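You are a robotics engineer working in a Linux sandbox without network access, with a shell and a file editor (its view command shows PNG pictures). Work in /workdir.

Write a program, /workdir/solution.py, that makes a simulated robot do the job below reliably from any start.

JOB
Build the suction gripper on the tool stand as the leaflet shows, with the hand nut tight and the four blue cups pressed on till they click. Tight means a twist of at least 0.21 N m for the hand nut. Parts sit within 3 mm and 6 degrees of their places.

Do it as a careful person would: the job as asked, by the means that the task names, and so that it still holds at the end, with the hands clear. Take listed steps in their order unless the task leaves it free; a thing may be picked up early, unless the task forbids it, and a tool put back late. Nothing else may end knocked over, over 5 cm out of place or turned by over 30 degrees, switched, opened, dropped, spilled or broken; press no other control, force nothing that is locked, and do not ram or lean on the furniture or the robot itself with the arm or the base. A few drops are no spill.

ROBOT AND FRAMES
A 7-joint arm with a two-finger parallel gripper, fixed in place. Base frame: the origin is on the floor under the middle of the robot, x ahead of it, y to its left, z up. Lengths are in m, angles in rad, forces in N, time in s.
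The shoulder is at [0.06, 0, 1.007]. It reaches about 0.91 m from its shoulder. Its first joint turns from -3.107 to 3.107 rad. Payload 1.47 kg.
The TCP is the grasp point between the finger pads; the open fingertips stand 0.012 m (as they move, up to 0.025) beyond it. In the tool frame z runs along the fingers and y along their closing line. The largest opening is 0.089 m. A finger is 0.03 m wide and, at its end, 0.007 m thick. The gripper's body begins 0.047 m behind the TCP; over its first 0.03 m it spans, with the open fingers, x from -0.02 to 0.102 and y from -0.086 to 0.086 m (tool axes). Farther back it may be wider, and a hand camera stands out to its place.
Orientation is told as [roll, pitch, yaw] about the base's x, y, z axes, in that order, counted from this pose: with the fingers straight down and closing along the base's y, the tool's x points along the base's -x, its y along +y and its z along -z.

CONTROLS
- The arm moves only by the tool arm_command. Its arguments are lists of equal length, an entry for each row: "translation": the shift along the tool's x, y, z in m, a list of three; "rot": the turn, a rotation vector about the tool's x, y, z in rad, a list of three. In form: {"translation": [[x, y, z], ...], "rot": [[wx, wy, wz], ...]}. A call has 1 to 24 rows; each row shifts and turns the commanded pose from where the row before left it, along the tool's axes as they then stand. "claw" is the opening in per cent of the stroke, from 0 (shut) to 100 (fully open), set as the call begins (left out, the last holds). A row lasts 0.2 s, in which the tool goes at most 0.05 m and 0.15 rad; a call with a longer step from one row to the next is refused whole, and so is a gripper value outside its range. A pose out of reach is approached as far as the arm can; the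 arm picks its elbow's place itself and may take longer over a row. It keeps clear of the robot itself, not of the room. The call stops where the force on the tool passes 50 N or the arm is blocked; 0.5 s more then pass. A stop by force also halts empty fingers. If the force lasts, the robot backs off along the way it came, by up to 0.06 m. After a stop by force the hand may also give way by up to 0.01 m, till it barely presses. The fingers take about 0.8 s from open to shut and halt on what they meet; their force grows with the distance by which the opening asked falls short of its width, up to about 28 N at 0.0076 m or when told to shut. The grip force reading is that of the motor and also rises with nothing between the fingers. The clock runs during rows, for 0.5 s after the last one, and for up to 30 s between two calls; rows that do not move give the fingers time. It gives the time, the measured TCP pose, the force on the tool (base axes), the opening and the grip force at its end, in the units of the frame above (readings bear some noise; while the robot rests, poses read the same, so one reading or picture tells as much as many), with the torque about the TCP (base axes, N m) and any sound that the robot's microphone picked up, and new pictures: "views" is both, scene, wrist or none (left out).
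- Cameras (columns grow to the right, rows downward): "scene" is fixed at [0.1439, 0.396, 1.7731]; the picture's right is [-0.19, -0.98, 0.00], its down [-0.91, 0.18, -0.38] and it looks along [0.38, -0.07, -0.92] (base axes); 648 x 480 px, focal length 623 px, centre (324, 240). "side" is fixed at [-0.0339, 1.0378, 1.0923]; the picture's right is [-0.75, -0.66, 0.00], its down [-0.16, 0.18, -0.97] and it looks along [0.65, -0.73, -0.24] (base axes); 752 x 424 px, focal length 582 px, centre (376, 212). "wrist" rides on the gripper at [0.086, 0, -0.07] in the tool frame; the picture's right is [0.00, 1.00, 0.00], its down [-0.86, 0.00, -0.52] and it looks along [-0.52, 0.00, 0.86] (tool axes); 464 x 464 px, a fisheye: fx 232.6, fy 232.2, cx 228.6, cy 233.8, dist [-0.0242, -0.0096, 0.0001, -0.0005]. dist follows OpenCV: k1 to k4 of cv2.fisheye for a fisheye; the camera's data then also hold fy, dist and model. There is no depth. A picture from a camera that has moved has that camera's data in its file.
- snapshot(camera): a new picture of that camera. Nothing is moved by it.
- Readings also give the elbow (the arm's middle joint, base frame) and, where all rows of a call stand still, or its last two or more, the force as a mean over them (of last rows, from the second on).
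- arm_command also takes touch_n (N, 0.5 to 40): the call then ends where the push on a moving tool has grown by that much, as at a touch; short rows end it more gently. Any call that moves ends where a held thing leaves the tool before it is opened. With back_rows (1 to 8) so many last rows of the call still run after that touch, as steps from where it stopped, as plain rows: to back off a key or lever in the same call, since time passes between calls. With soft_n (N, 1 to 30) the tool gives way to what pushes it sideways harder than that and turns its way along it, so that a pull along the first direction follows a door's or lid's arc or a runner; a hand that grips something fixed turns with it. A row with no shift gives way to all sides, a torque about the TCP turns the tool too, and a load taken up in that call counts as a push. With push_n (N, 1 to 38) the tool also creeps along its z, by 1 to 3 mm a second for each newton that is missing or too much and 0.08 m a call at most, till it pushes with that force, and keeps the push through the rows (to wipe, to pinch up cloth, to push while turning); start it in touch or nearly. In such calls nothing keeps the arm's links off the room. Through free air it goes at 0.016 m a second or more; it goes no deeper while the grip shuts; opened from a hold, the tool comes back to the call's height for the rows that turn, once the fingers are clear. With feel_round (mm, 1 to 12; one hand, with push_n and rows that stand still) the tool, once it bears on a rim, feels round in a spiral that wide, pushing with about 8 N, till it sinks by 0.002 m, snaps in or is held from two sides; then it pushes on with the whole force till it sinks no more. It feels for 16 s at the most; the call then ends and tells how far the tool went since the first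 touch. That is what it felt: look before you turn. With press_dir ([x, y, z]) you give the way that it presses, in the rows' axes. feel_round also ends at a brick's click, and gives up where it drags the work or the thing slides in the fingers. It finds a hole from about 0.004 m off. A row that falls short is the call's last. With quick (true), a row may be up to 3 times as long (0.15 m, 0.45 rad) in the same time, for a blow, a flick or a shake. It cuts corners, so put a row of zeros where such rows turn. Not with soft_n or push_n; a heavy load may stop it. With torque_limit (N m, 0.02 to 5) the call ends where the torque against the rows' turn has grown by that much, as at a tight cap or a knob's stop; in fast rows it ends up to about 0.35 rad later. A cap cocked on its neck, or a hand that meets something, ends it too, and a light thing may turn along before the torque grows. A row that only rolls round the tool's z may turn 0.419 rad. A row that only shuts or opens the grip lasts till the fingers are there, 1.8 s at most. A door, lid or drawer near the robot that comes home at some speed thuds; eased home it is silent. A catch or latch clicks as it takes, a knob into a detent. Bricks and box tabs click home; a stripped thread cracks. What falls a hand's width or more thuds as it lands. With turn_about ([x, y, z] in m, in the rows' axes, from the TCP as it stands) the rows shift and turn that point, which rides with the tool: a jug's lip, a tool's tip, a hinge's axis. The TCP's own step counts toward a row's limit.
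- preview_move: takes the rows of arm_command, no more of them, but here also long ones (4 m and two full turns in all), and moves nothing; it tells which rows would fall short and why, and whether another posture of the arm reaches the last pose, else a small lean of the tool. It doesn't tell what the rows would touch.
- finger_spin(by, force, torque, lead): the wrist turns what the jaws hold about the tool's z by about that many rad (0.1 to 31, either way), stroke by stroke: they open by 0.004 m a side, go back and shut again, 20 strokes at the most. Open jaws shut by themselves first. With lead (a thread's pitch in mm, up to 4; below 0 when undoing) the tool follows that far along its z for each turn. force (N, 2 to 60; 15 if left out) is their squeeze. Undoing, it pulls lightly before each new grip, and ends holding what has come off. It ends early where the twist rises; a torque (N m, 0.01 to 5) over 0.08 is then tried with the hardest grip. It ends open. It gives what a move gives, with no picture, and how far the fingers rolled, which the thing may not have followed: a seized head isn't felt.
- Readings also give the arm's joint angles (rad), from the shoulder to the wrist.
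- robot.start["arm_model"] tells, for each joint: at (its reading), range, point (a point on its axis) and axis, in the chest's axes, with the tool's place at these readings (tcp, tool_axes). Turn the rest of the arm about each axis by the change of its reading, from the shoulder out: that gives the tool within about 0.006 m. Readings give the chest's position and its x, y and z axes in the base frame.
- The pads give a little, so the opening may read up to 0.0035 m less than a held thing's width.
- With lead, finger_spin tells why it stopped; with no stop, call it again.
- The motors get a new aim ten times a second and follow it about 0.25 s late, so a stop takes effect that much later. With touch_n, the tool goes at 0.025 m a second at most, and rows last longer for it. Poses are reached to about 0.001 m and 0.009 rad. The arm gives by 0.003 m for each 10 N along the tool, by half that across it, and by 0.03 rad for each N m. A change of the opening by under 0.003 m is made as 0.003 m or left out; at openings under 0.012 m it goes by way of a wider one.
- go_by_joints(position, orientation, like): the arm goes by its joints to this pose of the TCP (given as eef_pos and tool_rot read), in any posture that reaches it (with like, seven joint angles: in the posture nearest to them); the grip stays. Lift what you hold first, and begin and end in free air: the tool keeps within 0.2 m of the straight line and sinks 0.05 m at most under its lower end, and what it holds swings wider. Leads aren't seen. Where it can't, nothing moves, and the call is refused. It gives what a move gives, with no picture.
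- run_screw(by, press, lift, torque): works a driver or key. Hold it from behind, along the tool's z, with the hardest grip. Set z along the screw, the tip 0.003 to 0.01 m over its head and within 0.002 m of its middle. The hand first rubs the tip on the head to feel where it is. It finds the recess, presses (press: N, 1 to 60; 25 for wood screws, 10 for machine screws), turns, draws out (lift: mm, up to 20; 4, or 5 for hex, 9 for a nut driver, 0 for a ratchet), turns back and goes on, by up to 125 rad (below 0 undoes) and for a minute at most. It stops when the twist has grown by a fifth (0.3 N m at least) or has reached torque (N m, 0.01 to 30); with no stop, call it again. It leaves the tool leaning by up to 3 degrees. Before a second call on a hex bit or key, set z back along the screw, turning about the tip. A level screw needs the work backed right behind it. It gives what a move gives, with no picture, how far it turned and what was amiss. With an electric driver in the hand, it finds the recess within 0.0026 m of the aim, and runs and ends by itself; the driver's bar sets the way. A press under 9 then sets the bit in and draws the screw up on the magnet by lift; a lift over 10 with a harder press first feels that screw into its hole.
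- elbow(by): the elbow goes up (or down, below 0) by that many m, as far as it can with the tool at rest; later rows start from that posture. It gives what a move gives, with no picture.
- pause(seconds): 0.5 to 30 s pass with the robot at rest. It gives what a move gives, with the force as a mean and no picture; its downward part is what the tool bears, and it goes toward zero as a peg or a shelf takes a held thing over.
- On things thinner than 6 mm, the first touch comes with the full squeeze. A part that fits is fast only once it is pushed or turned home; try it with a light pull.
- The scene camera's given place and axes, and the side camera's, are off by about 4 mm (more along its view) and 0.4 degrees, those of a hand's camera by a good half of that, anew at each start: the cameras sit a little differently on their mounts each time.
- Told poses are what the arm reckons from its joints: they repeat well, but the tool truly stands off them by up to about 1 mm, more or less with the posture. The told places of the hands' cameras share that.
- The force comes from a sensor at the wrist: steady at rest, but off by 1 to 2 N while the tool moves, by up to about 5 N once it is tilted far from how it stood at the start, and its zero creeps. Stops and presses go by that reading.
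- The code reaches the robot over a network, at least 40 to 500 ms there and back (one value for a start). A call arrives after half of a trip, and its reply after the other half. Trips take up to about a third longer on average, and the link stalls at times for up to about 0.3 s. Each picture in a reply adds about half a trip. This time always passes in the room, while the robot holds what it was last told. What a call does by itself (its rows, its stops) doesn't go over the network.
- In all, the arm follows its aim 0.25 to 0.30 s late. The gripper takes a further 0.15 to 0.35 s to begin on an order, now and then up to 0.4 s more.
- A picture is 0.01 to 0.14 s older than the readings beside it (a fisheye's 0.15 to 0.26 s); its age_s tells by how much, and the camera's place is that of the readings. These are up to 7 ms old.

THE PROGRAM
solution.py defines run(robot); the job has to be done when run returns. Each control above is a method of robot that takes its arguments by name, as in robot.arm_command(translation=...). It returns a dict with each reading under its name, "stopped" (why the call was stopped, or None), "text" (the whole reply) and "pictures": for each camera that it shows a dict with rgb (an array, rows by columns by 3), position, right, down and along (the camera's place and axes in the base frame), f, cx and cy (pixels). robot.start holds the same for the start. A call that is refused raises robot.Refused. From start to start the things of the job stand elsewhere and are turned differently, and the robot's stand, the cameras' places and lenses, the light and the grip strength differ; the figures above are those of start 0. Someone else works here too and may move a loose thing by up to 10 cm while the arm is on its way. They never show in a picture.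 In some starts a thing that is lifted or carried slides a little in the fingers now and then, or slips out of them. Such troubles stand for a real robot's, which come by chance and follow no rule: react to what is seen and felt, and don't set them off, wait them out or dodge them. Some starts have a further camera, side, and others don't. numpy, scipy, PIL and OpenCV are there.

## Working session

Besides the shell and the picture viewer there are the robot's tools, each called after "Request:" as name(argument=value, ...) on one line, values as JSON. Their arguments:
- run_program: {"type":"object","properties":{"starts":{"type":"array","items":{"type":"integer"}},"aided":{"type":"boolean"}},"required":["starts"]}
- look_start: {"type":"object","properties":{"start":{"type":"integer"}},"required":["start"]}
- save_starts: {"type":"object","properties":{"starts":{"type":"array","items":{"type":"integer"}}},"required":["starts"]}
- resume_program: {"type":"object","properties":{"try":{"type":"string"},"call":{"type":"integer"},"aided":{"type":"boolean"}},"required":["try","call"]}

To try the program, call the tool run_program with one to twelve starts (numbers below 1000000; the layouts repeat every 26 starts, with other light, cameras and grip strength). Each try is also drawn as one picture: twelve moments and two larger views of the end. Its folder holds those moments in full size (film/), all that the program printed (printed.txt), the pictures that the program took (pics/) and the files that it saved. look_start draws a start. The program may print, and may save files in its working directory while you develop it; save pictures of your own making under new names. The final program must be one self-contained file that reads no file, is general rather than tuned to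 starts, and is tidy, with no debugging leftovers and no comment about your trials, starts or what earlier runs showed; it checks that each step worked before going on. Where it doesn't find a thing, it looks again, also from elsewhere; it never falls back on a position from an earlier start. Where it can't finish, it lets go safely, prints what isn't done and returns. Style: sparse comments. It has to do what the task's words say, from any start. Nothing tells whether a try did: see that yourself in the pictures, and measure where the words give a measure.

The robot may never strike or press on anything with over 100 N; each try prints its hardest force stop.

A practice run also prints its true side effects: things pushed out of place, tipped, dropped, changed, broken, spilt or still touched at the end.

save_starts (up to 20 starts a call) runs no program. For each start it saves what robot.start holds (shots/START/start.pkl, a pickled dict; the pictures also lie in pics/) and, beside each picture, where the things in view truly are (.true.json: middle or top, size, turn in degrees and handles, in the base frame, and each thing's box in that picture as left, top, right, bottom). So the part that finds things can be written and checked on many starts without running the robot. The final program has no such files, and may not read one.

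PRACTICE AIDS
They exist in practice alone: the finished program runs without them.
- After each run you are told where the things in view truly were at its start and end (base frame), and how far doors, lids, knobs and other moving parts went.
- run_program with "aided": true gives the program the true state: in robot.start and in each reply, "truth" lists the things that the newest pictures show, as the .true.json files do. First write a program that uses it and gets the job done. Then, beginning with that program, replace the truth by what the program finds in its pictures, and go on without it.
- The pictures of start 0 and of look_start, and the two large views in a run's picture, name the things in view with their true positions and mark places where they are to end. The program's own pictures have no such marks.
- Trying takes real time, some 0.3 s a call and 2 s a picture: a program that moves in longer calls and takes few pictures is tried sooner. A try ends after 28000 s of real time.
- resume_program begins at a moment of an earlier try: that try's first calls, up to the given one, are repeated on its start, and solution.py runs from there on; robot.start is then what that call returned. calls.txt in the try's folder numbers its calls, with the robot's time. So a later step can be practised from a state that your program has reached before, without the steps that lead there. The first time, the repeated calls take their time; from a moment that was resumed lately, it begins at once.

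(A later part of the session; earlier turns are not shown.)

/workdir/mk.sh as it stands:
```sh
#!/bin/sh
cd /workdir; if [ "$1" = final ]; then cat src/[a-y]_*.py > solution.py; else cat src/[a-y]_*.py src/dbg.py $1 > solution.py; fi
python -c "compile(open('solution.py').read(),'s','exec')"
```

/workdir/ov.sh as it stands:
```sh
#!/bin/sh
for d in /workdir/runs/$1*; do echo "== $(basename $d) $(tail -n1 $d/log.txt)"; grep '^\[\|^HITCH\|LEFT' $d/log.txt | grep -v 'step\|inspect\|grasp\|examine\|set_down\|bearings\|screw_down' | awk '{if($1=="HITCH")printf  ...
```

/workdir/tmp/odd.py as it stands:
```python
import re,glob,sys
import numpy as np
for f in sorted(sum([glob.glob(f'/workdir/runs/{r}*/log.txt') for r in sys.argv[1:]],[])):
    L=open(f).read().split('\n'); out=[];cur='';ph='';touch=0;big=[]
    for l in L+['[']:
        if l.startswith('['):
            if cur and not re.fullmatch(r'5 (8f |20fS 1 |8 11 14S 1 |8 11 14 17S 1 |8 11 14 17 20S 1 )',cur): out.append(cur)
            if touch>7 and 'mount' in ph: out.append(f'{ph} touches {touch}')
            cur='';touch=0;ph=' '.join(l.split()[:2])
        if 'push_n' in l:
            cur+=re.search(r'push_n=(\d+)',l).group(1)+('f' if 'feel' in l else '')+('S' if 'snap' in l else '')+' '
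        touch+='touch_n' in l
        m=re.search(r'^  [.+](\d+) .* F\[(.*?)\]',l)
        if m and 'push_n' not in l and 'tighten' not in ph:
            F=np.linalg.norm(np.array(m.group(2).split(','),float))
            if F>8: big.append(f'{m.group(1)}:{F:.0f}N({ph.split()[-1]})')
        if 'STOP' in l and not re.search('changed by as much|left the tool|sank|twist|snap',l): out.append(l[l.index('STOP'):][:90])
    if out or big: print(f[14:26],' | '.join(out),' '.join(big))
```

```bash
cd /workdir && cat src/e_plan.py
```

```text
# ---------------------------------------------------------------- planning

ROOM = 0.02
SWIVELS = np.linspace(-1.8, 1.8, 19)
TILTS = np.array([0, 0.1, 0.2, 0.3, 0.45, 0.6])
ALL_TILTS = np.r_[TILTS, 0.75, 0.9, 1.0, 1.08, 1.15]
TILT_RANGE = (-0.62, 1.2)

# For each part: its width in the jaws and the height at which they pinch it.
GRIPS = {MANIFOLD: (0.026, 0.003), RETAINER: (0.026, -0.0035), STEM: (0.012, 0.033), NUT: (0.031, 0.013),
         CUP: (0.030, 0.015)}
LOWEST_TIPS = {STEM: 0.022, NUT: 0.003, CUP: 0.004}  # over the foot of an upright part
SOFT_HOLD = 0.019  # the opening that holds a rubber cup without crushing it


def opening_for(shape):
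    return GRIPS[shape][0] + 0.012


def lowest(shape, pose):
    return pose(shape.pieces)[..., 2].min()


def pitch_in_hand(held):
    """The tilt of the hand at which the held part stands upright."""
    return np.arctan2(held.axis[0], -held.axis[2])


class Obstacles:
    """Things to keep clear of, and poses of the hand that have not worked."""

    def __init__(self, things, shunned=()):
        self.things, self.shunned = things, shunned
        clouds = [thing.cloud for thing in things]
        self.points = np.vstack(clouds + [np.empty((0, 3))])
        self.owners = np.repeat(np.arange(len(things)), [len(cloud) for cloud in clouds])

    def gaps(self, shape, pose, rises=(0.0,)):
        """The gap, up to ROOM, from each thing to the shape at this pose or raised above it."""
        gaps = np.full(len(self.things), ROOM)
        low, high = shape.pieces.min((0, 1)) - ROOM, shape.pieces.max((0, 1)) + ROOM
        for rise in rises:
            points = pose.shifted(UP * rise).local(self.points)
            near = ((points > low) & (points < high)).all(1)
            np.minimum.at(gaps, self.owners[near], shape.distance(points[near]))
        return gaps

    def cost(self, hand, opening):
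        """How awkward it is for the hand to come straight down to this pose; infinite where it can't."""
        body = hand_shape(opening)
        spare = min(slack(hand), slack(hand.shifted(UP * 0.06)))
        if spare < 0.008 or abs(swivel(hand)) > 1.9 or hand(body.pieces[:4])[..., 2].min() < TABLE + 0.007:
            return np.inf
        gaps = self.gaps(body, hand, (0, 0.02, 0.045))
        if (gaps < 0.0015).any():
            return np.inf
        tilt = np.arccos(np.clip(-hand.axis[2], -1, 1))
        failures = sum(length(hand.p - other.p) < 0.02 and length(turn_vector(hand.R.T @ other.R)) < 0.35
                       for other in self.shunned)
        return (4 * failures + 6 * (ramp(gaps, 0.013, 0) ** 2).sum() + 2 * ramp(spare, 0.03, 0.008) ** 2
                + (0.1 + 1.5 * tilt ** 2) * swivel(hand) ** 2)

    def route(self, start, goal, width, load=None):
        """Poses that lead the hand, and what it holds, from start to goal as low as is safe."""
        riders = [(hand_shape(round(width, 3)), Pose())] + ([load] if load else [])

        def height(hand):
            return min(lowest(shape, hand * pose) for shape, pose in riders) - TABLE

        def room(hand):
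            return min(height(hand), *(self.gaps(shape, hand * pose).min(initial=ROOM) for shape, pose in riders))

        ends = [(hand, room(hand), slack(hand)) for hand in (start, goal)]
        best = (np.inf, None)
        levels = [0.03, 0.055] * bool(load) + [0.085, 0.115, 0.145, 0.2]
        for pull, level in lattice([0, 0.04, 0.1, 0.18], levels):
            aloft = [hand.shifted(UP * max(level - height(hand), 0)
                                  - flat(bearing(hand.p)) * min(pull, max(reach(hand.p) - 0.45, 0)))
                     for hand in (start, goal)]
            path = []
            for a, b in zip([start, *aloft], [*aloft, goal]):
                spin = abs(swivel(b) - swivel(a)) + length(turn_vector(b.R @ a.R.T))
                count = int(np.ceil(max(length(b.p - a.p) / 0.03, spin / 0.2) - 1e-6))
                path += [between(a, b, (i + 1) / count) for i in range(count)] + [b] * (count > 0)
            short = 0.0
            for hand in path[:-2]:
                needed = min(ROOM, *(gap + 0.3 * length(hand.p - end.p) for end, gap, _ in ends)) - 0.002
                short = max(short, needed - room(hand), min(0.006, *(spare for _, _, spare in ends)) - slack(hand))
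            best = min(best, (short, path), key=lambda option: option[0])
            if short <= 0:
                break
        if best[0] > 0.012:
            raise Hitch("there is no free way")
        return best[1]


def grasps(part, floor, tilts):
    """The hand's poses that could take the part, which lies on a floor at that height."""
    shape, pose = part
    width, pinch = GRIPS[shape]
    tip = tip_reach(width)
    pad, axis = np.array([0, 0, tip - 0.01]), pose.axis * np.sign(pose.axis[2])
    if isinstance(shape, Cross):
        pad = np.array([-0.015, 0, tip])
        ways = [(pose.R, k * QUARTER, pose(UP * pinch - flat(k * QUARTER) * 0.052)) for k in range(4)]
    elif axis[2] > 0.7:
        ways = [(turn_between(UP, axis), heading, pose(UP * pinch)) for heading in bearing(pose.p) + SWIVELS]
    else:
        along = np.arctan2(pose.axis[1], pose.axis[0])
        ways = [(np.eye(3), heading, pose(UP * pinch)) for heading in (along, along + np.pi)]
    bottom = floor + 0.0015
    if shape in LOWEST_TIPS and pose.lean < 0.5:
        bottom = max(bottom, pose.p[2] + LOWEST_TIPS[shape])
    for frame, heading, point in ways:
        for tilt in tilts:
            R = frame @ attitude(heading, tilt)
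            hand = Pose(point - R @ pad, R)
            lift = max(bottom - fingertips(hand, width), 0)
            if isinstance(shape, Round) or pinch + lift < shape.height - 0.0025:
                yield hand.shifted(UP * lift)


def fingertips(hand, width):
    """The height of the fingertips' lowest corner."""
    return hand(lattice([-0.015, 0.015], [-width / 2 - 0.01, width / 2 + 0.01], [tip_reach(width)]))[:, 2].min()


def in_jaws(shape, held):
    """The part's pose in the hand once the jaws have squared and centred it."""
    if isinstance(shape, Cross):
        pinch = np.array([0, 0, tip_reach(GRIPS[shape][0]) - 0.01])
        along = max((held.R @ flat(k * QUARTER) for k in range(4)), key=lambda v: v @ (held.p - pinch))
        held = held.turned(turn_between(along, unit(along * [1, 0, 1])), held.p)
    held = held.turned(turn_between(held.axis, unit(held.axis * [1, 0, 1])), held(shape.middle))
    R = turn([0, np.arctan2(held.axis[0], held.axis[2]), 0]) if isinstance(shape, Round) else held.R
    return Pose(held.p * [1, 0, 1], R)


def placing(shape, held, place, heading, lean=0.0):
    """The hand's pose that sets the held part on the place, upright or leaning back by that angle."""
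    R = attitude(heading, np.clip(wrap(pitch_in_hand(held) + lean), *TILT_RANGE))
    part = Pose(R=R) * held
    foot = [*part(shape.middle)[:2], lowest(shape, part)] if lean else part.p
    return Pose(place - foot, R)


class Plan:
    """How a part is taken and where it is put. A width is given where the part is not taken by its proper hold."""

    def __init__(self, cost, part, grasp, place, heading, lean, width=None):
        self.cost, self.part, self.grasp = cost, part, grasp
        self.place, self.heading, self.lean = place, heading, lean
        self.proper, self.width = width is None, width or GRIPS[part.shape][0]
        self.opening = self.width + 0.012


def plan_move(part, floor, obstacles, places, headings, tilts, lean=0.0, later=None):
    """The best plan to put the part on one of the places, or None. later are the obstacles there, if others."""
    shape, opening = part.shape, opening_for(part.shape)
    liked = 0.3 if isinstance(shape, Cross) else 0.0
    options = sorted(((obstacles.cost(hand, opening), hand) for hand in grasps(part, floor, tilts)),
                     key=lambda option: option[0])
    best, tried = None, set()
    for cost, hand in options:
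        held = hand.inv() * part.pose
        pitch = pitch_in_hand(held)
        if cost == np.inf or round(pitch, 2) in tried or not TILT_RANGE[0] < wrap(pitch + lean) < TILT_RANGE[1]:
            continue
        tried.add(round(pitch, 2))
        cost += 3 * (np.arccos(np.clip(-hand.axis[2], -1, 1)) - liked) ** 2 + 3 * (wrap(pitch + lean) - liked) ** 2
        for place in places:
            for heading in headings(place, held):
                if best and cost >= best.cost:
                    break
                goal = placing(shape, held, place, heading, lean)
                drop = max(TABLE + 0.0015 - fingertips(goal, GRIPS[shape][0]), 0)
                total = cost + 100 * drop + (later or obstacles).cost(goal.shifted(UP * drop), opening)
                if drop < 0.007 and total < (best.cost if best else np.inf):
                    best = Plan(total, part, hand, place, heading, lean)
    return best


def plan_fetch(part, floor, obstacles, places):
    """The best plan to pinch the part anyhow and put it, as it lies, on one of the places; or None."""
    options = []
    for heading, tilt, depth in lattice(bearing(part.middle) + SWIVELS, ALL_TILTS, [0.01, 0.002]):
        R = attitude(heading, tilt)
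        extent = (part.cloud - part.middle) @ R[:, 1]
        width = round(np.ptp(extent), 3)
        if width < 0.07:
            hand = Pose(part.middle + R @ [0, extent.max() - width / 2, depth - tip_reach(width)], R)
            hand = hand.shifted(UP * max(floor + 0.0015 - fingertips(hand, width), 0))
            cost = obstacles.cost(hand, width + 0.012) + tilt ** 2 + 30 * width - 300 * depth
            options.append((cost, hand, tilt, width))
    for cost, hand, tilt, width in sorted(options, key=lambda option: option[0]):
        held = hand.inv() * part.pose
        lean = tilt - pitch_in_hand(held)
        for place in places if cost < np.inf else []:
            if obstacles.cost(placing(part.shape, held, place + UP * 0.004, bearing(place), lean), width + 0.012) < 3:
                return Plan(cost, part, hand, place, bearing(place), lean, width)
    return None
```

```bash
cd /workdir && ./mk.sh && df -h /workdir | tail -1
```

```text
/dev/vda        252G   12G   70G  15% /
```

Request:
run_program(starts=[325,326,327,328,329,330,331,332,333,334,335,336], aided=true)

```text
start 325: the program ran to its end; ended at 1097 s after 519 calls; force stops 0; side effects: none; picture: runs/035_start325/film.png
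truly, at the start (base frame, m): cross manifold middle [0.475, 0.167, 0.75], turned 110.0 degrees; cross retainer middle [0.69, 0.17, 0.758], turned -90.0 degrees; brass stem middle [0.451, 0.043, 0.769], turned 152.0 degrees; brass stem middle [0.588, -0.134, 0.774], turned 153.0 degrees; brass stem middle [0.59, -0.194, 0.774], turned -125.0 degrees; brass stem middle [0.379, -0.141, 0.769], turned -69.0 degrees; suction cup middle [0.718, -0.038, 0.754], turned 104.0 degrees; suction cup middle [0.496, 0.017, 0.754], turned -3.0 degrees; suction cup middle [0.529, -0.398, 0.754], turned -93.0 degrees; suction cup middle [0.542, -0.281, 0.759], turned -6.0 degrees; hand nut middle [0.719, 0.022, 0.749], turned -83.0 degrees
truly, at the end (base frame, m): cross manifold middle [0.59, 0.0, 0.785], turned 88.0 degrees; cross retainer middle [0.59, 0.0, 0.801], turned -92.0 degrees; brass stem middle [0.641, -0.002, 0.809], turned 146.0 degrees; brass stem middle [0.592, 0.05, 0.809], turned 171.0 degrees; brass stem middle [0.589, -0.05, 0.809], turned -110.0 degrees; brass stem middle [0.541, 0.001, 0.809], turned -45.0 degrees; suction cup middle [0.641, -0.002, 0.845], turned 107.0 degrees; suction cup middle [0.592, 0.05, 0.845], turned 13.0 degrees; suction cup middle [0.541, 0.001, 0.845], turned -53.0 degrees; suction cup middle [0.589, -0.05, 0.845], turned 20.0 degrees; hand nut middle [0.59, 0.0, 0.813], turned 145.0 degrees
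Hitch: the part left the fingers
The gripper is built.

start 326: the program ran to its end; ended at 1046 s after 432 calls; force stops 0; side effects: none; picture: runs/035_start326/film.png
truly, at the start (base frame, m): cross manifold middle [0.514, 0.364, 0.75], turned -99.0 degrees; cross retainer middle [0.74, 0.42, 0.758], turned -90.0 degrees; brass stem middle [0.661, -0.046, 0.774], turned 92.0 degrees; brass stem middle [0.727, 0.189, 0.769], turned 97.0 degrees; brass stem middle [0.786, 0.213, 0.769], turned 68.0 degrees; brass stem middle [0.795, 0.09, 0.769], turned 137.0 degrees; suction cup middle [0.418, 0.202, 0.754], turned 110.0 degrees; suction cup middle [0.473, 0.157, 0.754], turned -27.0 degrees; suction cup middle [0.675, -0.153, 0.754], turned 118.0 degrees; suction cup middle [0.7, 0.252, 0.754], turned 173.0 degrees; hand nut middle [0.52, 0.03, 0.749], turned 133.0 degrees
truly, at the end (base frame, m): cross manifold middle [0.641, 0.25, 0.785], turned 180.0 degrees; cross retainer middle [0.641, 0.25, 0.801], turned -91.0 degrees; brass stem middle [0.691, 0.25, 0.809], turned 107.0 degrees; brass stem middle [0.591, 0.251, 0.809], turned 105.0 degrees; brass stem middle [0.641, 0.201, 0.809], turned 91.0 degrees; brass stem middle [0.642, 0.3, 0.809], turned 89.0 degrees; suction cup middle [0.641, 0.201, 0.845], turned 100.0 degrees; suction cup middle [0.591, 0.251, 0.845], turned -23.0 degrees; suction cup middle [0.691, 0.25, 0.845], turned 153.0 degrees; suction cup middle [0.642, 0.3, 0.845], turned -162.0 degrees; hand nut middle [0.64, 0.25, 0.813], turned 122.0 degrees
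The gripper is built.

start 327: the program ran to its end; ended at 1052 s after 560 calls; force stops 0; side effects: none; picture: runs/035_start327/film.png
truly, at the start (base frame, m): cross manifold middle [0.463, 0.372, 0.75], turned 141.0 degrees; cross retainer middle [0.69, 0.47, 0.758], turned -90.0 degrees; brass stem middle [0.443, -0.012, 0.769], turned -138.0 degrees; brass stem middle [0.664, 0.364, 0.769], turned -106.0 degrees; brass stem middle [0.611, 0.365, 0.769], turned 31.0 degrees; brass stem middle [0.685, 0.167, 0.769], turned 46.0 degrees; suction cup middle [0.745, 0.054, 0.754], turned 101.0 degrees; suction cup middle [0.593, 0.099, 0.759], turned 14.0 degrees; suction cup middle [0.417, 0.224, 0.754], turned -27.0 degrees; suction cup middle [0.447, 0.144, 0.754], turned -20.0 degrees; hand nut middle [0.559, -0.08, 0.749], turned 158.0 degrees
truly, at the end (base frame, m): cross manifold middle [0.59, 0.3, 0.785], turned 89.0 degrees; cross retainer middle [0.591, 0.3, 0.801], turned -92.0 degrees; brass stem middle [0.592, 0.351, 0.809], turned -102.0 degrees; brass stem middle [0.541, 0.302, 0.809], turned -94.0 degrees; brass stem middle [0.641, 0.299, 0.809], turned 24.0 degrees; brass stem middle [0.589, 0.251, 0.809], turned 79.0 degrees; suction cup middle [0.592, 0.351, 0.845], turned 131.0 degrees; suction cup middle [0.541, 0.302, 0.845], turned -46.0 degrees; suction cup middle [0.641, 0.299, 0.845], turned -129.0 degrees; suction cup middle [0.589, 0.251, 0.845], turned -14.0 degrees; hand nut middle [0.59, 0.3, 0.813], turned 159.0 degrees
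Hitch: a part has been moved
The gripper is built.

start 328: the program ran to its end; ended at 881 s after 434 calls; force stops 0; side effects: none; picture: runs/035_start328/film.png
truly, at the start (base frame, m): cross manifold middle [0.463, 0.379, 0.75], turned -16.0 degrees; cross retainer middle [0.69, 0.37, 0.758], turned -90.0 degrees; brass stem middle [0.739, -0.119, 0.769], turned 5.0 degrees; brass stem middle [0.662, 0.238, 0.769], turned -18.0 degrees; brass stem middle [0.66, 0.115, 0.769], turned 145.0 degrees; brass stem middle [0.351, 0.141, 0.769], turned 40.0 degrees; suction cup middle [0.579, 0.334, 0.754], turned -34.0 degrees; suction cup middle [0.72, 0.065, 0.754], turned -23.0 degrees; suction cup middle [0.408, 0.16, 0.754], turned 61.0 degrees; suction cup middle [0.742, 0.125, 0.754], turned -177.0 degrees; hand nut middle [0.537, -0.033, 0.754], turned 177.0 degrees
truly, at the end (base frame, m): cross manifold middle [0.591, 0.2, 0.785], turned -90.0 degrees; cross retainer middle [0.591, 0.201, 0.801], turned -90.0 degrees; brass stem middle [0.591, 0.25, 0.809], turned 40.0 degrees; brass stem middle [0.641, 0.2, 0.809], turned -64.0 degrees; brass stem middle [0.541, 0.201, 0.809], turned -89.0 degrees; brass stem middle [0.591, 0.15, 0.809], turned 29.0 degrees; suction cup middle [0.641, 0.2, 0.845], turned -60.0 degrees; suction cup middle [0.591, 0.25, 0.845], turned 54.0 degrees; suction cup middle [0.591, 0.151, 0.845], turned 52.0 degrees; suction cup middle [0.541, 0.201, 0.845], turned -166.0 degrees; hand nut middle [0.59, 0.2, 0.813], turned 174.0 degrees; leaflet middle [0.87, 0.239, 0.873], turned -90.0 degrees
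The gripper is built.

start 329: the program ran to its end; ended at 1086 s after 455 calls; force stops 0; side effects: none; picture: runs/035_start329/film.png
truly, at the start (base frame, m): cross manifold middle [0.371, 0.421, 0.75], turned 134.0 degrees; cross retainer middle [0.69, 0.37, 0.758], turned -90.0 degrees; brass stem middle [0.74, 0.244, 0.769], turned 168.0 degrees; brass stem middle [0.683, 0.185, 0.769], turned -4.0 degrees; brass stem middle [0.562, 0.048, 0.774], turned 22.0 degrees; brass stem middle [0.726, 0.156, 0.769], turned 7.0 degrees; suction cup middle [0.495, 0.246, 0.754], turned 86.0 degrees; suction cup middle [0.44, 0.146, 0.754], turned -14.0 degrees; suction cup middle [0.759, 0.044, 0.754], turned 76.0 degrees; suction cup middle [0.427, -0.025, 0.754], turned -177.0 degrees; hand nut middle [0.504, 0.342, 0.749], turned 113.0 degrees
truly, at the end (base frame, m): cross manifold middle [0.59, 0.2, 0.785], turned 91.0 degrees; cross retainer middle [0.591, 0.199, 0.801], turned -90.0 degrees; brass stem middle [0.54, 0.199, 0.809], turned -167.0 degrees; brass stem middle [0.641, 0.201, 0.809], turned 22.0 degrees; brass stem middle [0.59, 0.25, 0.809], turned 41.0 degrees; brass stem middle [0.592, 0.15, 0.809], turned 8.0 degrees; suction cup middle [0.641, 0.201, 0.845], turned 7.0 degrees; suction cup middle [0.592, 0.15, 0.845], turned 4.0 degrees; suction cup middle [0.59, 0.25, 0.845], turned 97.0 degrees; suction cup middle [0.54, 0.199, 0.845], turned -151.0 degrees; hand nut middle [0.59, 0.2, 0.813], turned 71.0 degrees
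The gripper is built.

start 330: the program ran to its end; ended at 1022 s after 515 calls; force stops 0; side effects: none; picture: runs/035_start330/film.png
truly, at the start (base frame, m): cross manifold middle [0.408, 0.526, 0.75], turned -132.0 degrees; cross retainer middle [0.69, 0.47, 0.758], turned -90.0 degrees; brass stem middle [0.714, -0.003, 0.769], turned 147.0 degrees; brass stem middle [0.42, 0.223, 0.769], turned 95.0 degrees; brass stem middle [0.681, 0.293, 0.769], turned -159.0 degrees; brass stem middle [0.714, 0.105, 0.769], turned 82.0 degrees; suction cup middle [0.429, 0.357, 0.754], turned -178.0 degrees; suction cup middle [0.543, 0.157, 0.759], turned -178.0 degrees; suction cup middle [0.476, 0.304, 0.754], turned -130.0 degrees; suction cup middle [0.672, -0.094, 0.754], turned 18.0 degrees; hand nut middle [0.608, 0.077, 0.754], turned 60.0 degrees
truly, at the end (base frame, m): cross manifold middle [0.59, 0.3, 0.785], turned -179.0 degrees; cross retainer middle [0.59, 0.3, 0.801], turned -89.0 degrees; brass stem middle [0.589, 0.35, 0.809], turned -180.0 degrees; brass stem middle [0.591, 0.25, 0.809], turned 88.0 degrees; brass stem middle [0.641, 0.301, 0.809], turned -134.0 degrees; brass stem middle [0.541, 0.299, 0.809], turned 104.0 degrees; suction cup middle [0.591, 0.251, 0.845], turned 165.0 degrees; suction cup middle [0.541, 0.299, 0.845], turned 137.0 degrees; suction cup middle [0.641, 0.301, 0.845], turned -140.0 degrees; suction cup middle [0.589, 0.35, 0.845], turned 61.0 degrees; hand nut middle [0.59, 0.3, 0.813], turned -24.0 degrees; leaflet middle [0.889, 0.197, 0.873], turned -84.0 degrees
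Hitch: a part has been moved
The gripper is built.

start 331: the program ran to its end; ended at 1015 s after 539 calls; force stops 0; side effects: none; picture: runs/035_start331/film.png
truly, at the start (base frame, m): cross manifold middle [0.483, 0.446, 0.75], turned -26.0 degrees; cross retainer middle [0.69, 0.37, 0.758], turned -90.0 degrees; brass stem middle [0.385, 0.084, 0.769], turned -98.0 degrees; brass stem middle [0.716, 0.006, 0.769], turned -118.0 degrees; brass stem middle [0.731, -0.143, 0.769], turned 54.0 degrees; brass stem middle [0.562, 0.144, 0.769], turned -146.0 degrees; suction cup middle [0.725, 0.228, 0.754], turned -60.0 degrees; suction cup middle [0.608, -0.03, 0.759], turned 109.0 degrees; suction cup middle [0.687, 0.168, 0.754], turned -156.0 degrees; suction cup middle [0.456, 0.038, 0.754], turned 108.0 degrees; hand nut middle [0.567, 0.058, 0.754], turned -17.0 degrees
truly, at the end (base frame, m): cross manifold middle [0.59, 0.2, 0.785], turned -89.0 degrees; cross retainer middle [0.59, 0.201, 0.801], turned -88.0 degrees; brass stem middle [0.592, 0.15, 0.809], turned -83.0 degrees; brass stem middle [0.541, 0.199, 0.809], turned -99.0 degrees; brass stem middle [0.59, 0.25, 0.809], turned 92.0 degrees; brass stem middle [0.64, 0.202, 0.809], turned -171.0 degrees; suction cup middle [0.541, 0.199, 0.845], turned -56.0 degrees; suction cup middle [0.59, 0.25, 0.845], turned 138.0 degrees; suction cup middle [0.64, 0.202, 0.845], turned -118.0 degrees; suction cup middle [0.592, 0.15, 0.845], turned 118.0 degrees; hand nut middle [0.59, 0.2, 0.813], turned 70.0 degrees
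The gripper is built.

start 332: the program ran to its end; ended at 998 s after 497 calls; force stops 0; side effects: none; picture: runs/035_start332/film.png
truly, at the start (base frame, m): cross manifold middle [0.492, 0.525, 0.75], turned -37.0 degrees; cross retainer middle [0.69, 0.52, 0.758], turned -90.0 degrees; brass stem middle [0.49, 0.389, 0.769], turned 116.0 degrees; brass stem middle [0.704, 0.298, 0.769], turned -109.0 degrees; brass stem middle [0.415, 0.333, 0.769], turned 172.0 degrees; brass stem middle [0.723, 0.253, 0.769], turned -83.0 degrees; suction cup middle [0.586, -0.016, 0.754], turned 49.0 degrees; suction cup middle [0.456, 0.267, 0.754], turned -128.0 degrees; suction cup middle [0.607, 0.052, 0.759], turned -36.0 degrees; suction cup middle [0.77, 0.168, 0.754], turned -101.0 degrees; hand nut middle [0.736, 0.394, 0.749], turned 58.0 degrees
truly, at the end (base frame, m): cross manifold middle [0.59, 0.35, 0.785], turned -89.0 degrees; cross retainer middle [0.59, 0.35, 0.801], turned -90.0 degrees; brass stem middle [0.59, 0.4, 0.809], turned 113.0 degrees; brass stem middle [0.54, 0.35, 0.809], turned -97.0 degrees; brass stem middle [0.64, 0.351, 0.809], turned 161.0 degrees; brass stem middle [0.591, 0.3, 0.809], turned -63.0 degrees; suction cup middle [0.64, 0.351, 0.845], turned 86.0 degrees; suction cup middle [0.59, 0.4, 0.845], turned -101.0 degrees; suction cup middle [0.591, 0.3, 0.845], turned -18.0 degrees; suction cup middle [0.54, 0.35, 0.845], turned -88.0 degrees; hand nut middle [0.59, 0.35, 0.813], turned 23.0 degrees
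Hitch: a part has been moved
The gripper is built.

start 333: the program ran to its end; ended at 1105 s after 615 calls; force stops 0; side effects: none; picture: runs/035_start333/film.png
truly, at the start (base frame, m): cross manifold middle [0.466, 0.26, 0.75], turned -3.0 degrees; cross retainer middle [0.69, 0.27, 0.758], turned -90.0 degrees; brass stem middle [0.598, -0.089, 0.774], turned -6.0 degrees; brass stem middle [0.45, -0.153, 0.769], turned 1.0 degrees; brass stem middle [0.472, 0.061, 0.769], turned -51.0 degrees; brass stem middle [0.683, -0.065, 0.769], turned 32.0 degrees; suction cup middle [0.661, 0.045, 0.754], turned -126.0 degrees; suction cup middle [0.514, 0.14, 0.754], turned -50.0 degrees; suction cup middle [0.393, 0.098, 0.754], turned 70.0 degrees; suction cup middle [0.703, -0.252, 0.754], turned -100.0 degrees; hand nut middle [0.702, 0.129, 0.749], turned -109.0 degrees
truly, at the end (base frame, m): cross manifold middle [0.59, 0.1, 0.785], turned 1.0 degrees; cross retainer middle [0.59, 0.099, 0.801], turned -90.0 degrees; brass stem middle [0.59, 0.05, 0.809], turned 140.0 degrees; brass stem middle [0.541, 0.1, 0.809], turned 36.0 degrees; brass stem middle [0.641, 0.1, 0.809], turned -48.0 degrees; brass stem middle [0.59, 0.15, 0.809], turned 57.0 degrees; suction cup middle [0.541, 0.1, 0.845], turned -70.0 degrees; suction cup middle [0.641, 0.1, 0.845], turned 12.0 degrees; suction cup middle [0.59, 0.15, 0.845], turned 71.0 degrees; suction cup middle [0.59, 0.05, 0.845], turned -74.0 degrees; hand nut middle [0.59, 0.1, 0.813], turned -120.0 degrees; leaflet middle [0.885, 0.162, 0.873], turned -89.0 degrees
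Hitch: the part left the fingers
The gripper is built.

start 334: the program ran to its end; ended at 898 s after 470 calls; force stops 0; side effects: none; picture: runs/035_start334/film.png
truly, at the start (base frame, m): cross manifold middle [0.459, 0.298, 0.75], turned 61.0 degrees; cross retainer middle [0.69, 0.27, 0.758], turned -90.0 degrees; brass stem middle [0.458, -0.099, 0.769], turned -6.0 degrees; brass stem middle [0.455, 0.159, 0.769], turned 4.0 degrees; brass stem middle [0.49, 0.115, 0.769], turned -159.0 degrees; brass stem middle [0.483, -0.169, 0.769], turned -86.0 degrees; suction cup middle [0.504, 0.053, 0.754], turned 72.0 degrees; suction cup middle [0.719, -0.12, 0.754], turned -53.0 degrees; suction cup middle [0.7, 0.076, 0.754], turned -3.0 degrees; suction cup middle [0.806, -0.216, 0.754], turned 59.0 degrees; hand nut middle [0.434, 0.095, 0.749], turned -166.0 degrees
truly, at the end (base frame, m): cross manifold middle [0.591, 0.1, 0.785], turned 0.0 degrees; cross retainer middle [0.591, 0.1, 0.801], turned -90.0 degrees; brass stem middle [0.591, 0.05, 0.809], turned 14.0 degrees; brass stem middle [0.591, 0.15, 0.809], turned -1.0 degrees; brass stem middle [0.541, 0.1, 0.809], turned -161.0 degrees; brass stem middle [0.641, 0.1, 0.809], turned -55.0 degrees; suction cup middle [0.541, 0.1, 0.845], turned 77.0 degrees; suction cup middle [0.591, 0.05, 0.845], turned -37.0 degrees; suction cup middle [0.591, 0.15, 0.845], turned 6.0 degrees; suction cup middle [0.641, 0.1, 0.845], turned 85.0 degrees; hand nut middle [0.59, 0.1, 0.813], turned 158.0 degrees
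The gripper is built.

start 335: the program ran to its end; ended at 1167 s after 511 calls; force stops 0; side effects: none; picture: runs/035_start335/film.png
truly, at the start (base frame, m): cross manifold middle [0.474, 0.586, 0.75], turned 174.0 degrees; cross retainer middle [0.69, 0.57, 0.758], turned -90.0 degrees; brass stem middle [0.7, 0.352, 0.769], turned -35.0 degrees; brass stem middle [0.583, 0.248, 0.774], turned 134.0 degrees; brass stem middle [0.496, 0.027, 0.769], turned 27.0 degrees; brass stem middle [0.709, 0.236, 0.769], turned 72.0 degrees; suction cup middle [0.551, 0.447, 0.754], turned -94.0 degrees; suction cup middle [0.414, 0.339, 0.754], turned 8.0 degrees; suction cup middle [0.474, 0.342, 0.754], turned -100.0 degrees; suction cup middle [0.525, 0.079, 0.754], turned 172.0 degrees; hand nut middle [0.769, 0.077, 0.749], turned 56.0 degrees
truly, at the end (base frame, m): cross manifold middle [0.591, 0.4, 0.785], turned 90.0 degrees; cross retainer middle [0.59, 0.4, 0.801], turned -90.0 degrees; brass stem middle [0.541, 0.4, 0.809], turned -24.0 degrees; brass stem middle [0.591, 0.351, 0.809], turned 140.0 degrees; brass stem middle [0.641, 0.4, 0.809], turned 62.0 degrees; brass stem middle [0.591, 0.45, 0.809], turned 68.0 degrees; suction cup middle [0.591, 0.351, 0.845], turned -12.0 degrees; suction cup middle [0.591, 0.45, 0.845], turned 6.0 degrees; suction cup middle [0.541, 0.4, 0.845], turned -146.0 degrees; suction cup middle [0.641, 0.4, 0.845], turned 113.0 degrees; hand nut middle [0.59, 0.4, 0.813], turned 46.0 degrees
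The gripper is built.

start 336: the program ran to its end; ended at 858 s after 423 calls; force stops 0; side effects: none; picture: runs/035_start336/film.png
truly, at the start (base frame, m): cross manifold middle [0.458, 0.333, 0.75], turned 24.0 degrees; cross retainer middle [0.69, 0.37, 0.758], turned -90.0 degrees; brass stem middle [0.765, 0.202, 0.769], turned -13.0 degrees; brass stem middle [0.76, -0.019, 0.769], turned -85.0 degrees; brass stem middle [0.722, -0.001, 0.769], turned -12.0 degrees; brass stem middle [0.735, 0.154, 0.769], turned 56.0 degrees; suction cup middle [0.637, 0.27, 0.754], turned 112.0 degrees; suction cup middle [0.555, -0.17, 0.754], turned -94.0 degrees; suction cup middle [0.607, 0.017, 0.759], turned 97.0 degrees; suction cup middle [0.462, 0.181, 0.754], turned -132.0 degrees; hand nut middle [0.738, 0.091, 0.749], turned 144.0 degrees
truly, at the end (base frame, m): cross manifold middle [0.59, 0.2, 0.785], turned 1.0 degrees; cross retainer middle [0.591, 0.201, 0.801], turned -89.0 degrees; brass stem middle [0.541, 0.199, 0.809], turned 9.0 degrees; brass stem middle [0.589, 0.25, 0.809], turned -126.0 degrees; brass stem middle [0.592, 0.15, 0.809], turned 4.0 degrees; brass stem middle [0.641, 0.201, 0.809], turned 63.0 degrees; suction cup middle [0.641, 0.201, 0.845], turned 83.0 degrees; suction cup middle [0.589, 0.25, 0.845], turned -50.0 degrees; suction cup middle [0.592, 0.15, 0.845], turned 112.0 degrees; suction cup middle [0.541, 0.199, 0.845], turned -157.0 degrees; hand nut middle [0.59, 0.2, 0.813], turned 127.0 degrees
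The gripper is built.
```

```bash
cd /workdir && ./ov.sh 035 && python3 tmp/odd.py 035
```

```text
== 035_start325 END 519 calls 1826 s
[1]overview [34]m [91]m [117]m [150]m [176]m [213]m [246]m !the part left the fingers | [248]recover [259]move_aside:nut LEFT nut [290]move_aside:nut [327]m [356]tighten [387]m [424]m [462]m [498]m 
== 035_start326 END 432 calls 1789 s
[1]overview [25]move_aside:cup [54]m [85]m [131]m [162]m [191]m [218]m [246]m [277]tighten [300]m [336]m [370]m [408]m 
== 035_start327 END 560 calls 1897 s
[1]overview [25]move_aside:stem [59]m [93]m [150]m [178]m [208]m [259]m [316]m [346]tighten LEFT cup !a part has been moved | [369]recover [375]overview [408]m [440]m [463]move_aside:cup [501]m [541]m 
== 035_start328 END 434 calls 1533 s
[1]overview [34]m [70]m [97]m [129]m [159]m [190]m [224]m [261]tighten [285]m [316]m [354]m [379]finish [415]m 
== 035_start329 END 455 calls 1746 s
[1]overview [36]m [75]m [126]m [157]m [184]m [214]m [244]m [291]tighten [325]m [360]m [397]m [434]m 
== 035_start330 END 515 calls 1816 s
[1]overview [37]m [80]m [107]m [142]m [180]m [227]m [260]m [298]tighten [327]m LEFT cup !a part has been moved | [355]recover [377]m [402]finish [425]finish [460]m [493]m 
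== 035_start331 END 539 calls 1873 s
[1]overview [25]move_aside:stem [60]m [96]m [128]m [227]m [263]m [294]m [333]m [370]tighten [400]m [447]m [478]m [517]m 
== 035_start332 END 497 calls 1814 s
[1]overview [35]m [76]m [110]m [155]m [188]m [220]m [239]move_aside:nut [277]m [318]tighten [347]m [385]m LEFT cup !a part has been moved | [410]recover [431]m [470]m 
== 035_start333 END 615 calls 1859 s
[1]overview [35]m [59]move_aside:cup [101]m [134]m [166]m !the part left the fingers | [168]recover [182]move_aside:stem [224]m [271]move_aside:stem [305]m [356]m [396]m [434]tighten [451]move_aside:cup [483]m [518]m [554]m [587]m 
== 035_start334 END 470 calls 1697 s
[1]overview [35]m [72]m [101]m [133]m [166]m [237]m [269]m [305]tighten [335]m [370]m [402]m [447]m 
== 035_start335 END 511 calls 2009 s
[1]overview [25]move_aside:cup [58]m [118]m [149]m [185]m [213]m [246]m [274]move_aside:nut [309]m [344]tighten [370]m [403]m [435]m [475]m 
== 035_start336 END 423 calls 1664 s
[1]overview [35]m [68]m [99]m [132]m [162]m [192]m [223]m [261]tighten [295]m [334]m [366]m [400]m 
035_start328 1  
035_start330 1  | 1  435:9N(grasp)
035_start331 [128] mount touches 13 | 5 20f 8 11 14 17 20 23 1 1 5 20f 8 11 14 17 20S 1  
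035_start332 5 20f 8 11 14 17S 1  
035_start334 [166] mount touches 8 
035_start335 5 8 11 14 17 20 23 1 1 5 20f 8 11 14 17S 1  
035_start336 5 20f 8 11 14 17 20S 1  
```

View /workdir/runs/035_start333/film.png

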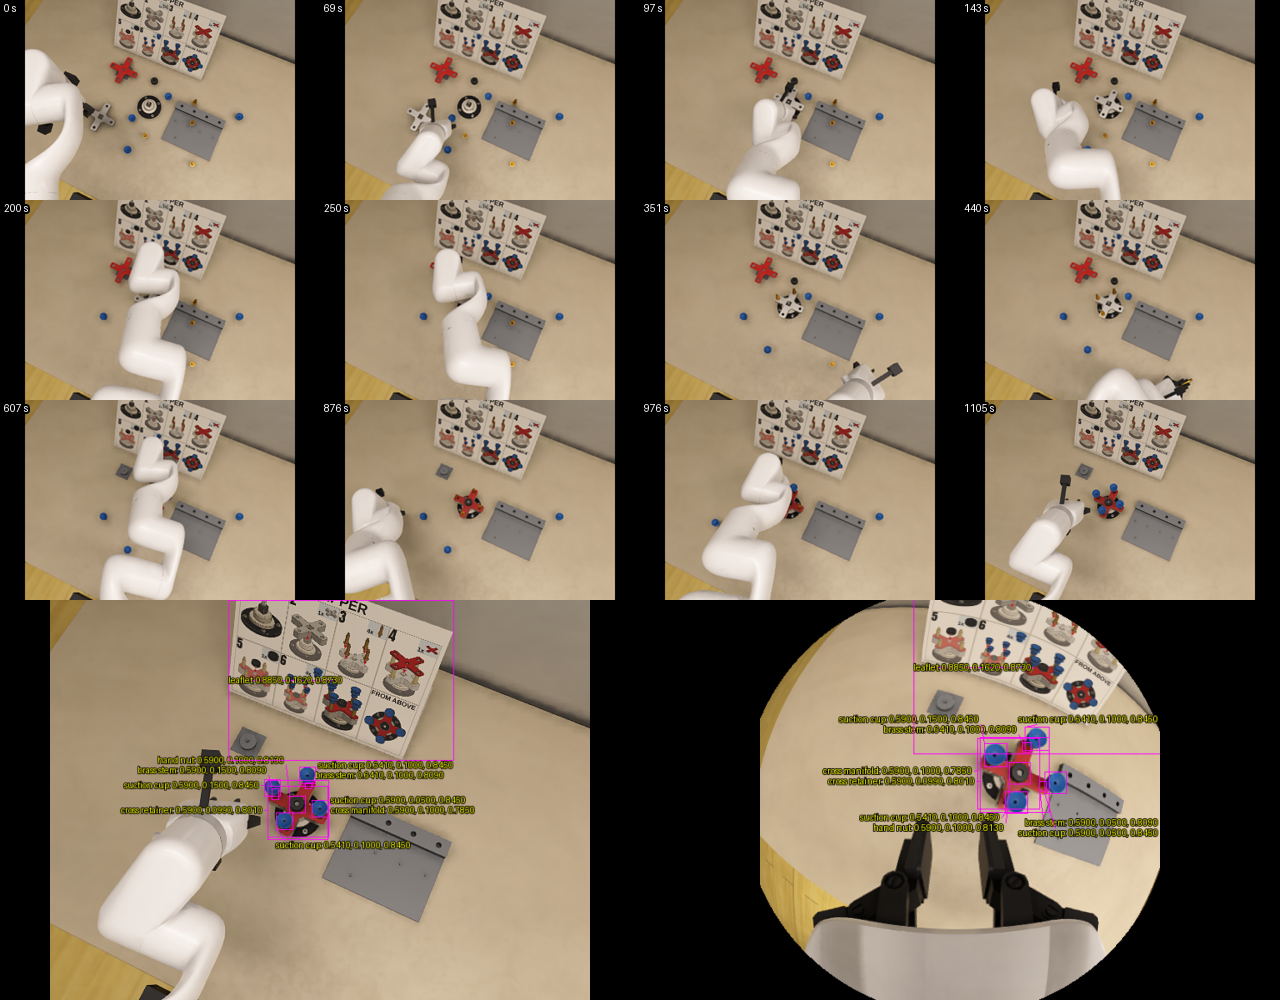

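```bash
cd /workdir/runs && awk '/^\[354\] mount/,/^\[415\]/' 035_start328/log.txt | cut -c1-210 | grep -v '^  plan\|spot' | head -90
```

```text
[354] mount  t=750.1
  .355 arm n24  p[590.9 149.9 173.8] F[-0.3, 0.4, -0.5] T-0.03 w22.8 g10 j0.5  
  .356 arm n4  p[590.9 150.  148.2] F[-0.3, 0.2, -0.3] T-0.03 w29.2 g24 j0.5  
  .357 arm n2  p[589.9 150.5 140.2] F[-0.2, 0.4, -0.3] T-0.02 w29.2 g24 j0.5  
  held@358 cup None
  fit@358 line_up group [-0.7  0.4 -0. ] y0.0 a[-0. -0.] d[-0.7  0.4  0. ] s0.62 
  .359 arm n1 claw=0 p[589.9 150.4 140.3] F[-0.3, 0.5, -0.3] T-0.02 w29.2 g24 j0.5  
  +360 arm n14 touch_n=3 p[590.3 150.6 121.9] F[1.2, 0.4, -0.4] T-0.03 w29.2 g24 j0.5  STOP stopped in row 14: the force on the tool changed by as much as was asked; the commanded pose now lies on the row's lin
  .361 pau n0 seconds=0.6 p[590.3 150.7 122.3] F[0.3, 0.1, -0.2] T-0.03 w29.2 g24 j0.5  
  +362 arm n5 push_n=5 p[590.4 150.9 121.6] F[-0.8, -0.2, 5.5] T-0.03 w29.2 g23 j0.5  
  +363 arm n5 push_n=8 soft_n=1.5 p[590.8 150.7 121.6] F[-1.5, 0.4, 7.1] T-0.03 w29.2 g24 j0.5  
  +364 arm n5 push_n=11 soft_n=1.5 p[591.  150.7 121.5] F[-2.2, -0.2, 11.3] T-0.03 w29.2 g24 j0.5  
  +365 arm n5 push_n=14 soft_n=1.5 p[591.1 150.7 121.4] F[-2.2, -0.6, 14.2] T-0.03 w29.2 g24 j0.5  
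  +366 arm n5 push_n=17 soft_n=1.5 p[590.8 150.6 120.2] F[-0.8, 0.6, 15.5] T-0.03 w29.2 g24 j0.5 {'heard': 'snap'} 
  +367 arm n5 push_n=1 soft_n=1.5 p[590.8 150.6 120.2] F[1.3, 1.8, 2.5] T-0.04 w29.2 g24 j0.5  
  .368 arm n1 claw=47.4 p[589.8 150.4 119. ] F[-0.3, 0.2, -0.1] T-0.04 w42.3 g0 j0.5  
  .369 arm n3  p[589.4 150.2 158.7] F[-0.5, 0.3, -0.4] T-0.05 w42.3 g0 j0.5  
[369] inspect cup [591.5 150.7  90.8] y-163.9 a[-0.7 -0. ] t=778.1
  .370 arm n10 claw=33.8 p[531.3  86.4 175.2] F[-0.5, 1.0, -0.1] T-0.12 w29.6 g0 j0.4  
  .372 arm n8 claw=33.8 p[472.  246.1 174.9] F[-0.7, 0.9, -0.2] T-0.12 w29.6 g0 j1.0  
  fit@373 follow group [-0.1  0.2 -0. ] y0.0 a[-0.  0.] d[-0.1  0.2  0. ] s0.69 
  fit@373 follow group [ 0.7 -2.  -0. ] y0.2 a[-0.  0.] d[-0.  0.  0.] s0.70 
  fit@373 best_fit cup [590.7 150.2  93.3] y-164.1 a[2.6 3.3] d[-0.   0.3  2.5] s0.82 | err [0.3 0.  1.8] tilt 0
  fit@373 best_fit cup [590.6 150.2  93.4] y-0.7 a[2.7 3.4] d[0.4 0.5 1.7] s0.83 | err [ 0.2 -0.   1.8] tilt 0
  fit@373 best_fit cup [592.  150.8  91.7] y-0.7 a[-0.  0.] d[ 0.7 -0.2  0. ] s0.59 | err [ 1.  -0.2  0.2] tilt 0
  fit@373 best_fit cup [591.8 151.1  91.7] y-163.9 a[ 0. -0.] d[0.5 0.4 0. ] s0.53 | err [0.8 0.1 0.2] tilt 0
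  fit@373 best_fit cup [592.1 150.5  91.7] y-0.6 a[-0.  0.] d[1.3 0.  0. ] s0.59 | err [ 1.1 -0.5  0.2] tilt 0
[373] step t=783.3
  .374 arm n6  p[446.5 230.5 275.7] F[-0.3, 0.8, -0.1] T-0.1 w29.6 g0 j0.6  
  .375 go_ n0  p[446.6 230.5 275.5] F[-0.3, 0.8, -0.2] T-0.1 w29.6 g0 j0.6  
[375] examine cup [590.6 150.2  93.4] y-0.7 a[2.7 3.4] t=788.4
  .376 arm n6 claw=33.8 p[492.  211.1 175.5] F[-0.5, 1.0, -0.4] T-0.12 w29.6 g0 j0.9  
  .378 arm n8 claw=33.8 p[537.9  47.6 174.8] F[-0.6, 0.9, -0.2] T-0.12 w29.6 g0 j0.3  
  fit@379 best_fit cup [591.2 149.9  93.4] y-0.5 a[-0.4  3.8] d[-0.1 -0.2 -0. ] s0.80 | err [ 0.1 -0.2  1.8] tilt 0
  fit@379 best_fit cup [591.6 150.6  91.7] y-0.6 a[-0.  0.] d[ 0.6 -0.2 -0. ] s0.73 | err [ 0.6 -0.4  0.2] tilt 0
[379] finish cup [591.6 150.6  91.7] y-0.6 a[-0.  0.] t=792.8
[379] grasp  t=792.8
  .380 arm n12 claw=47.4 p[591.8 150.3 151.5] F[-0.1, 0.1, 0.0] T-0.03 w42.3 g0 j0.5  
  fit@381 sight cup [590.8 150.6  91.7] y-0.6 a[-0.  0.] d[-0.8 -0.  -0. ] s0.73 | err [-0.2 -0.4  0.2] tilt 0
  .382 arm n2  p[590.9 150.2 151.6] F[-0.1, 0.2, -0.2] T-0.03 w42.3 g0 j0.5  
  +383 arm n4 touch_n=6 p[591.2 150.5 123.8] F[-0.2, 0.4, -0.2] T-0.03 w42.3 g0 j0.5  
  .384 arm n2  p[591.  150.7 121.6] F[-0.3, 0.3, -0.3] T-0.03 w42.3 g0 j0.5  
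  fit@385 sight cup [590.8 150.6  91.7] y-0.6 a[-0.  0.] d[0. 0. 0.] s0.00 | err [-0.2 -0.4  0.2] tilt 0
  .386 arm n1 claw=21.4 p[591.1 150.9 122. ] F[-0.3, 0.6, 0.1] T-0.06 w29.2 g22 j0.5  
  held@387 cup None
  .388 arm n1 claw=0 p[591.1 150.9 122. ] F[-0.3, 0.9, 0.2] T-0.05 w29.2 g22 j0.5  
  .389 arm n3  p[591.  150.9 122. ] F[1.3, 1.2, -5.0] T-0.04 w29.2 g22 j0.5  
  +390 arm n5 push_n=1 soft_n=1.5 p[591.1 150.9 122. ] F[-1.4, 0.2, 1.7] T-0.03 w29.2 g22 j0.5  
  .391 arm n1 claw=47.4 p[590.7 150.6 120.7] F[0.0, 0.4, -0.1] T-0.02 w41.7 g0 j0.5  
  .392 arm n3  p[591.  150.1 160.6] F[-0.2, 0.3, -0.6] T-0.03 w41.7 g0 j0.5  
[392] inspect cup [590.9 150.8  92.1] y-164.5 a[-0.   0.1] t=808.7
  .393 arm n10 claw=33.8 p[531.   86.4 175.3] F[-0.5, 0.9, -0.1] T-0.1 w29.6 g0 j0.4  
  .395 arm n8 claw=33.8 p[472.1 247.1 175.8] F[-0.5, 1.2, -0.4] T-0.12 w29.6 g0 j1.0  
  fit@396 follow group [ 0.4  0.2 -0. ] y0.0 a[-0. -0.] d[0.3 0.2 0. ] s0.73 
  fit@396 follow group [ 0.2 -0.5 -0. ] y0.0 a[-0.  0.] d[ 0. -0. -0.] s0.72 
  fit@396 best_fit cup [591.  150.8  93.8] y-164.5 a[ 2.9 -0.1] d[ 0.8 -0.   1.7] s0.74 | err [ 0.7 -0.2  2.3] tilt 0
  fit@396 best_fit cup [591.  150.8  93.6] y-0.6 a[ 3.3 -0.4] d[0.6 0.1 2. ] s0.68 | err [ 0.7 -0.3  2.1] tilt 0
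  fit@396 best_fit cup [592.5 150.5  91.7] y-164.5 a[0. 0.] d[ 0.8 -0.3  0. ] s0.59 | err [ 1.5 -0.5  0.2] tilt 0
[396] step t=813.8
  .397 arm n6  p[445.8 231.2 275.3] F[-0.4, 1.2, -0.3] T-0.12 w29.6 g0 j0.6  
  .398 go_ n0  p[445.9 231.2 275.1] F[-0.2, 1.1, -0.4] T-0.11 w29.6 g0 j0.6  
[398] examine cup [720.9  65.2  -0. ] y-0.0 a[-0.  0.] t=818.6
  .399 arm n9 claw=33.8 p[545.7 133.2 156.4] F[-0.4, 1.1, -0.1] T-0.12 w29.6 g0 j1.2  
  .401 arm n11 claw=33.8 p[642.  -28.3 115. ] F[-0.5, 1.1, -0.3] T-0.12 w29.6 g0 j0.8  
  fit@402 best_fit cup [721.6  65.1   1. ] y-0.0 a[-2.6 -0.2] d[ 0.  -0.1  1. ] s0.82 | err [1.  0.1 0.5] tilt 0
  fit@402 best_fit cup [721.1  65.3   0. ] y-0.0 a[-0. -0.] d[0.2 0.2 0. ] s0.76 | err [ 1.1  0.3 -0.5] tilt 0
[402] grasp  t=824.3
  .403 arm n16 claw=47.4 p[721.7  65.4  95.9] F[0.1, 0.5, -0.1] T-0.03 w41.7 g0 j0.6  
  fit@404 sight cup [720.5  64.9   0. ] y-0.0 a[-0. -0.] d[-0.7 -0.4 -0. ] s0.82 | err [ 0.5 -0.1 -0.5] tilt 0
  .405 arm n2  p[720.7  65.4  96.3] F[-0.1, 0.6, -0.1] T-0.03 w41.7 g0 j0.6  
  .406 arm n2  p[720.5  65.3  95. ] F[0.0, 0.5, -0.1] T-0.03 w41.7 g0 j0.6  
  .407 arm n2  p[720.8  65.7  96.2] F[-0.1, 0.4, -0.3] T-0.04 w41.7 g0 j0.6  
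  .408 arm n2  p[720.6  64.3  95. ] F[-0.2, 0.6, -0.2] T-0.03 w41.7 g0 j0.6  
  +409 arm n8 touch_n=6 p[721.   64.4  31. ] F[-0.3, 0.4, -0.1] T-0.03 w41.7 g0 j0.6  
  .410 arm n2  p[719.9  64.9  29.9] F[-0.3, 0.6, -0.1] T-0.03 w41.7 g0 j0.6  
  fit@411 sight cup [720.5  64.9   0. ] y-0.0 a[-0. -0.] d[0. 0. 0.] s0.00 | err [ 0.5 -0.1 -0.5] tilt 0
  .412 arm n1 claw=21.4 p[719.9  65.1  30.2] F[-0.3, 0.3, 0.1] T-0.03 w22.4 g9 j0.6  
  held@413 cup None
  .414 arm n4  p[719.8  64.9  44.7] F[-0.2, 0.6, -0.3] T-0.04 w22.8 g10 j0.6  
  .415 arm n2  p[719.8  65.7  64.8] F[-0.4, 0.6, -0.4] T-0.04 w22.8 g10 j0.6  
[415] mount  t=842.7
```

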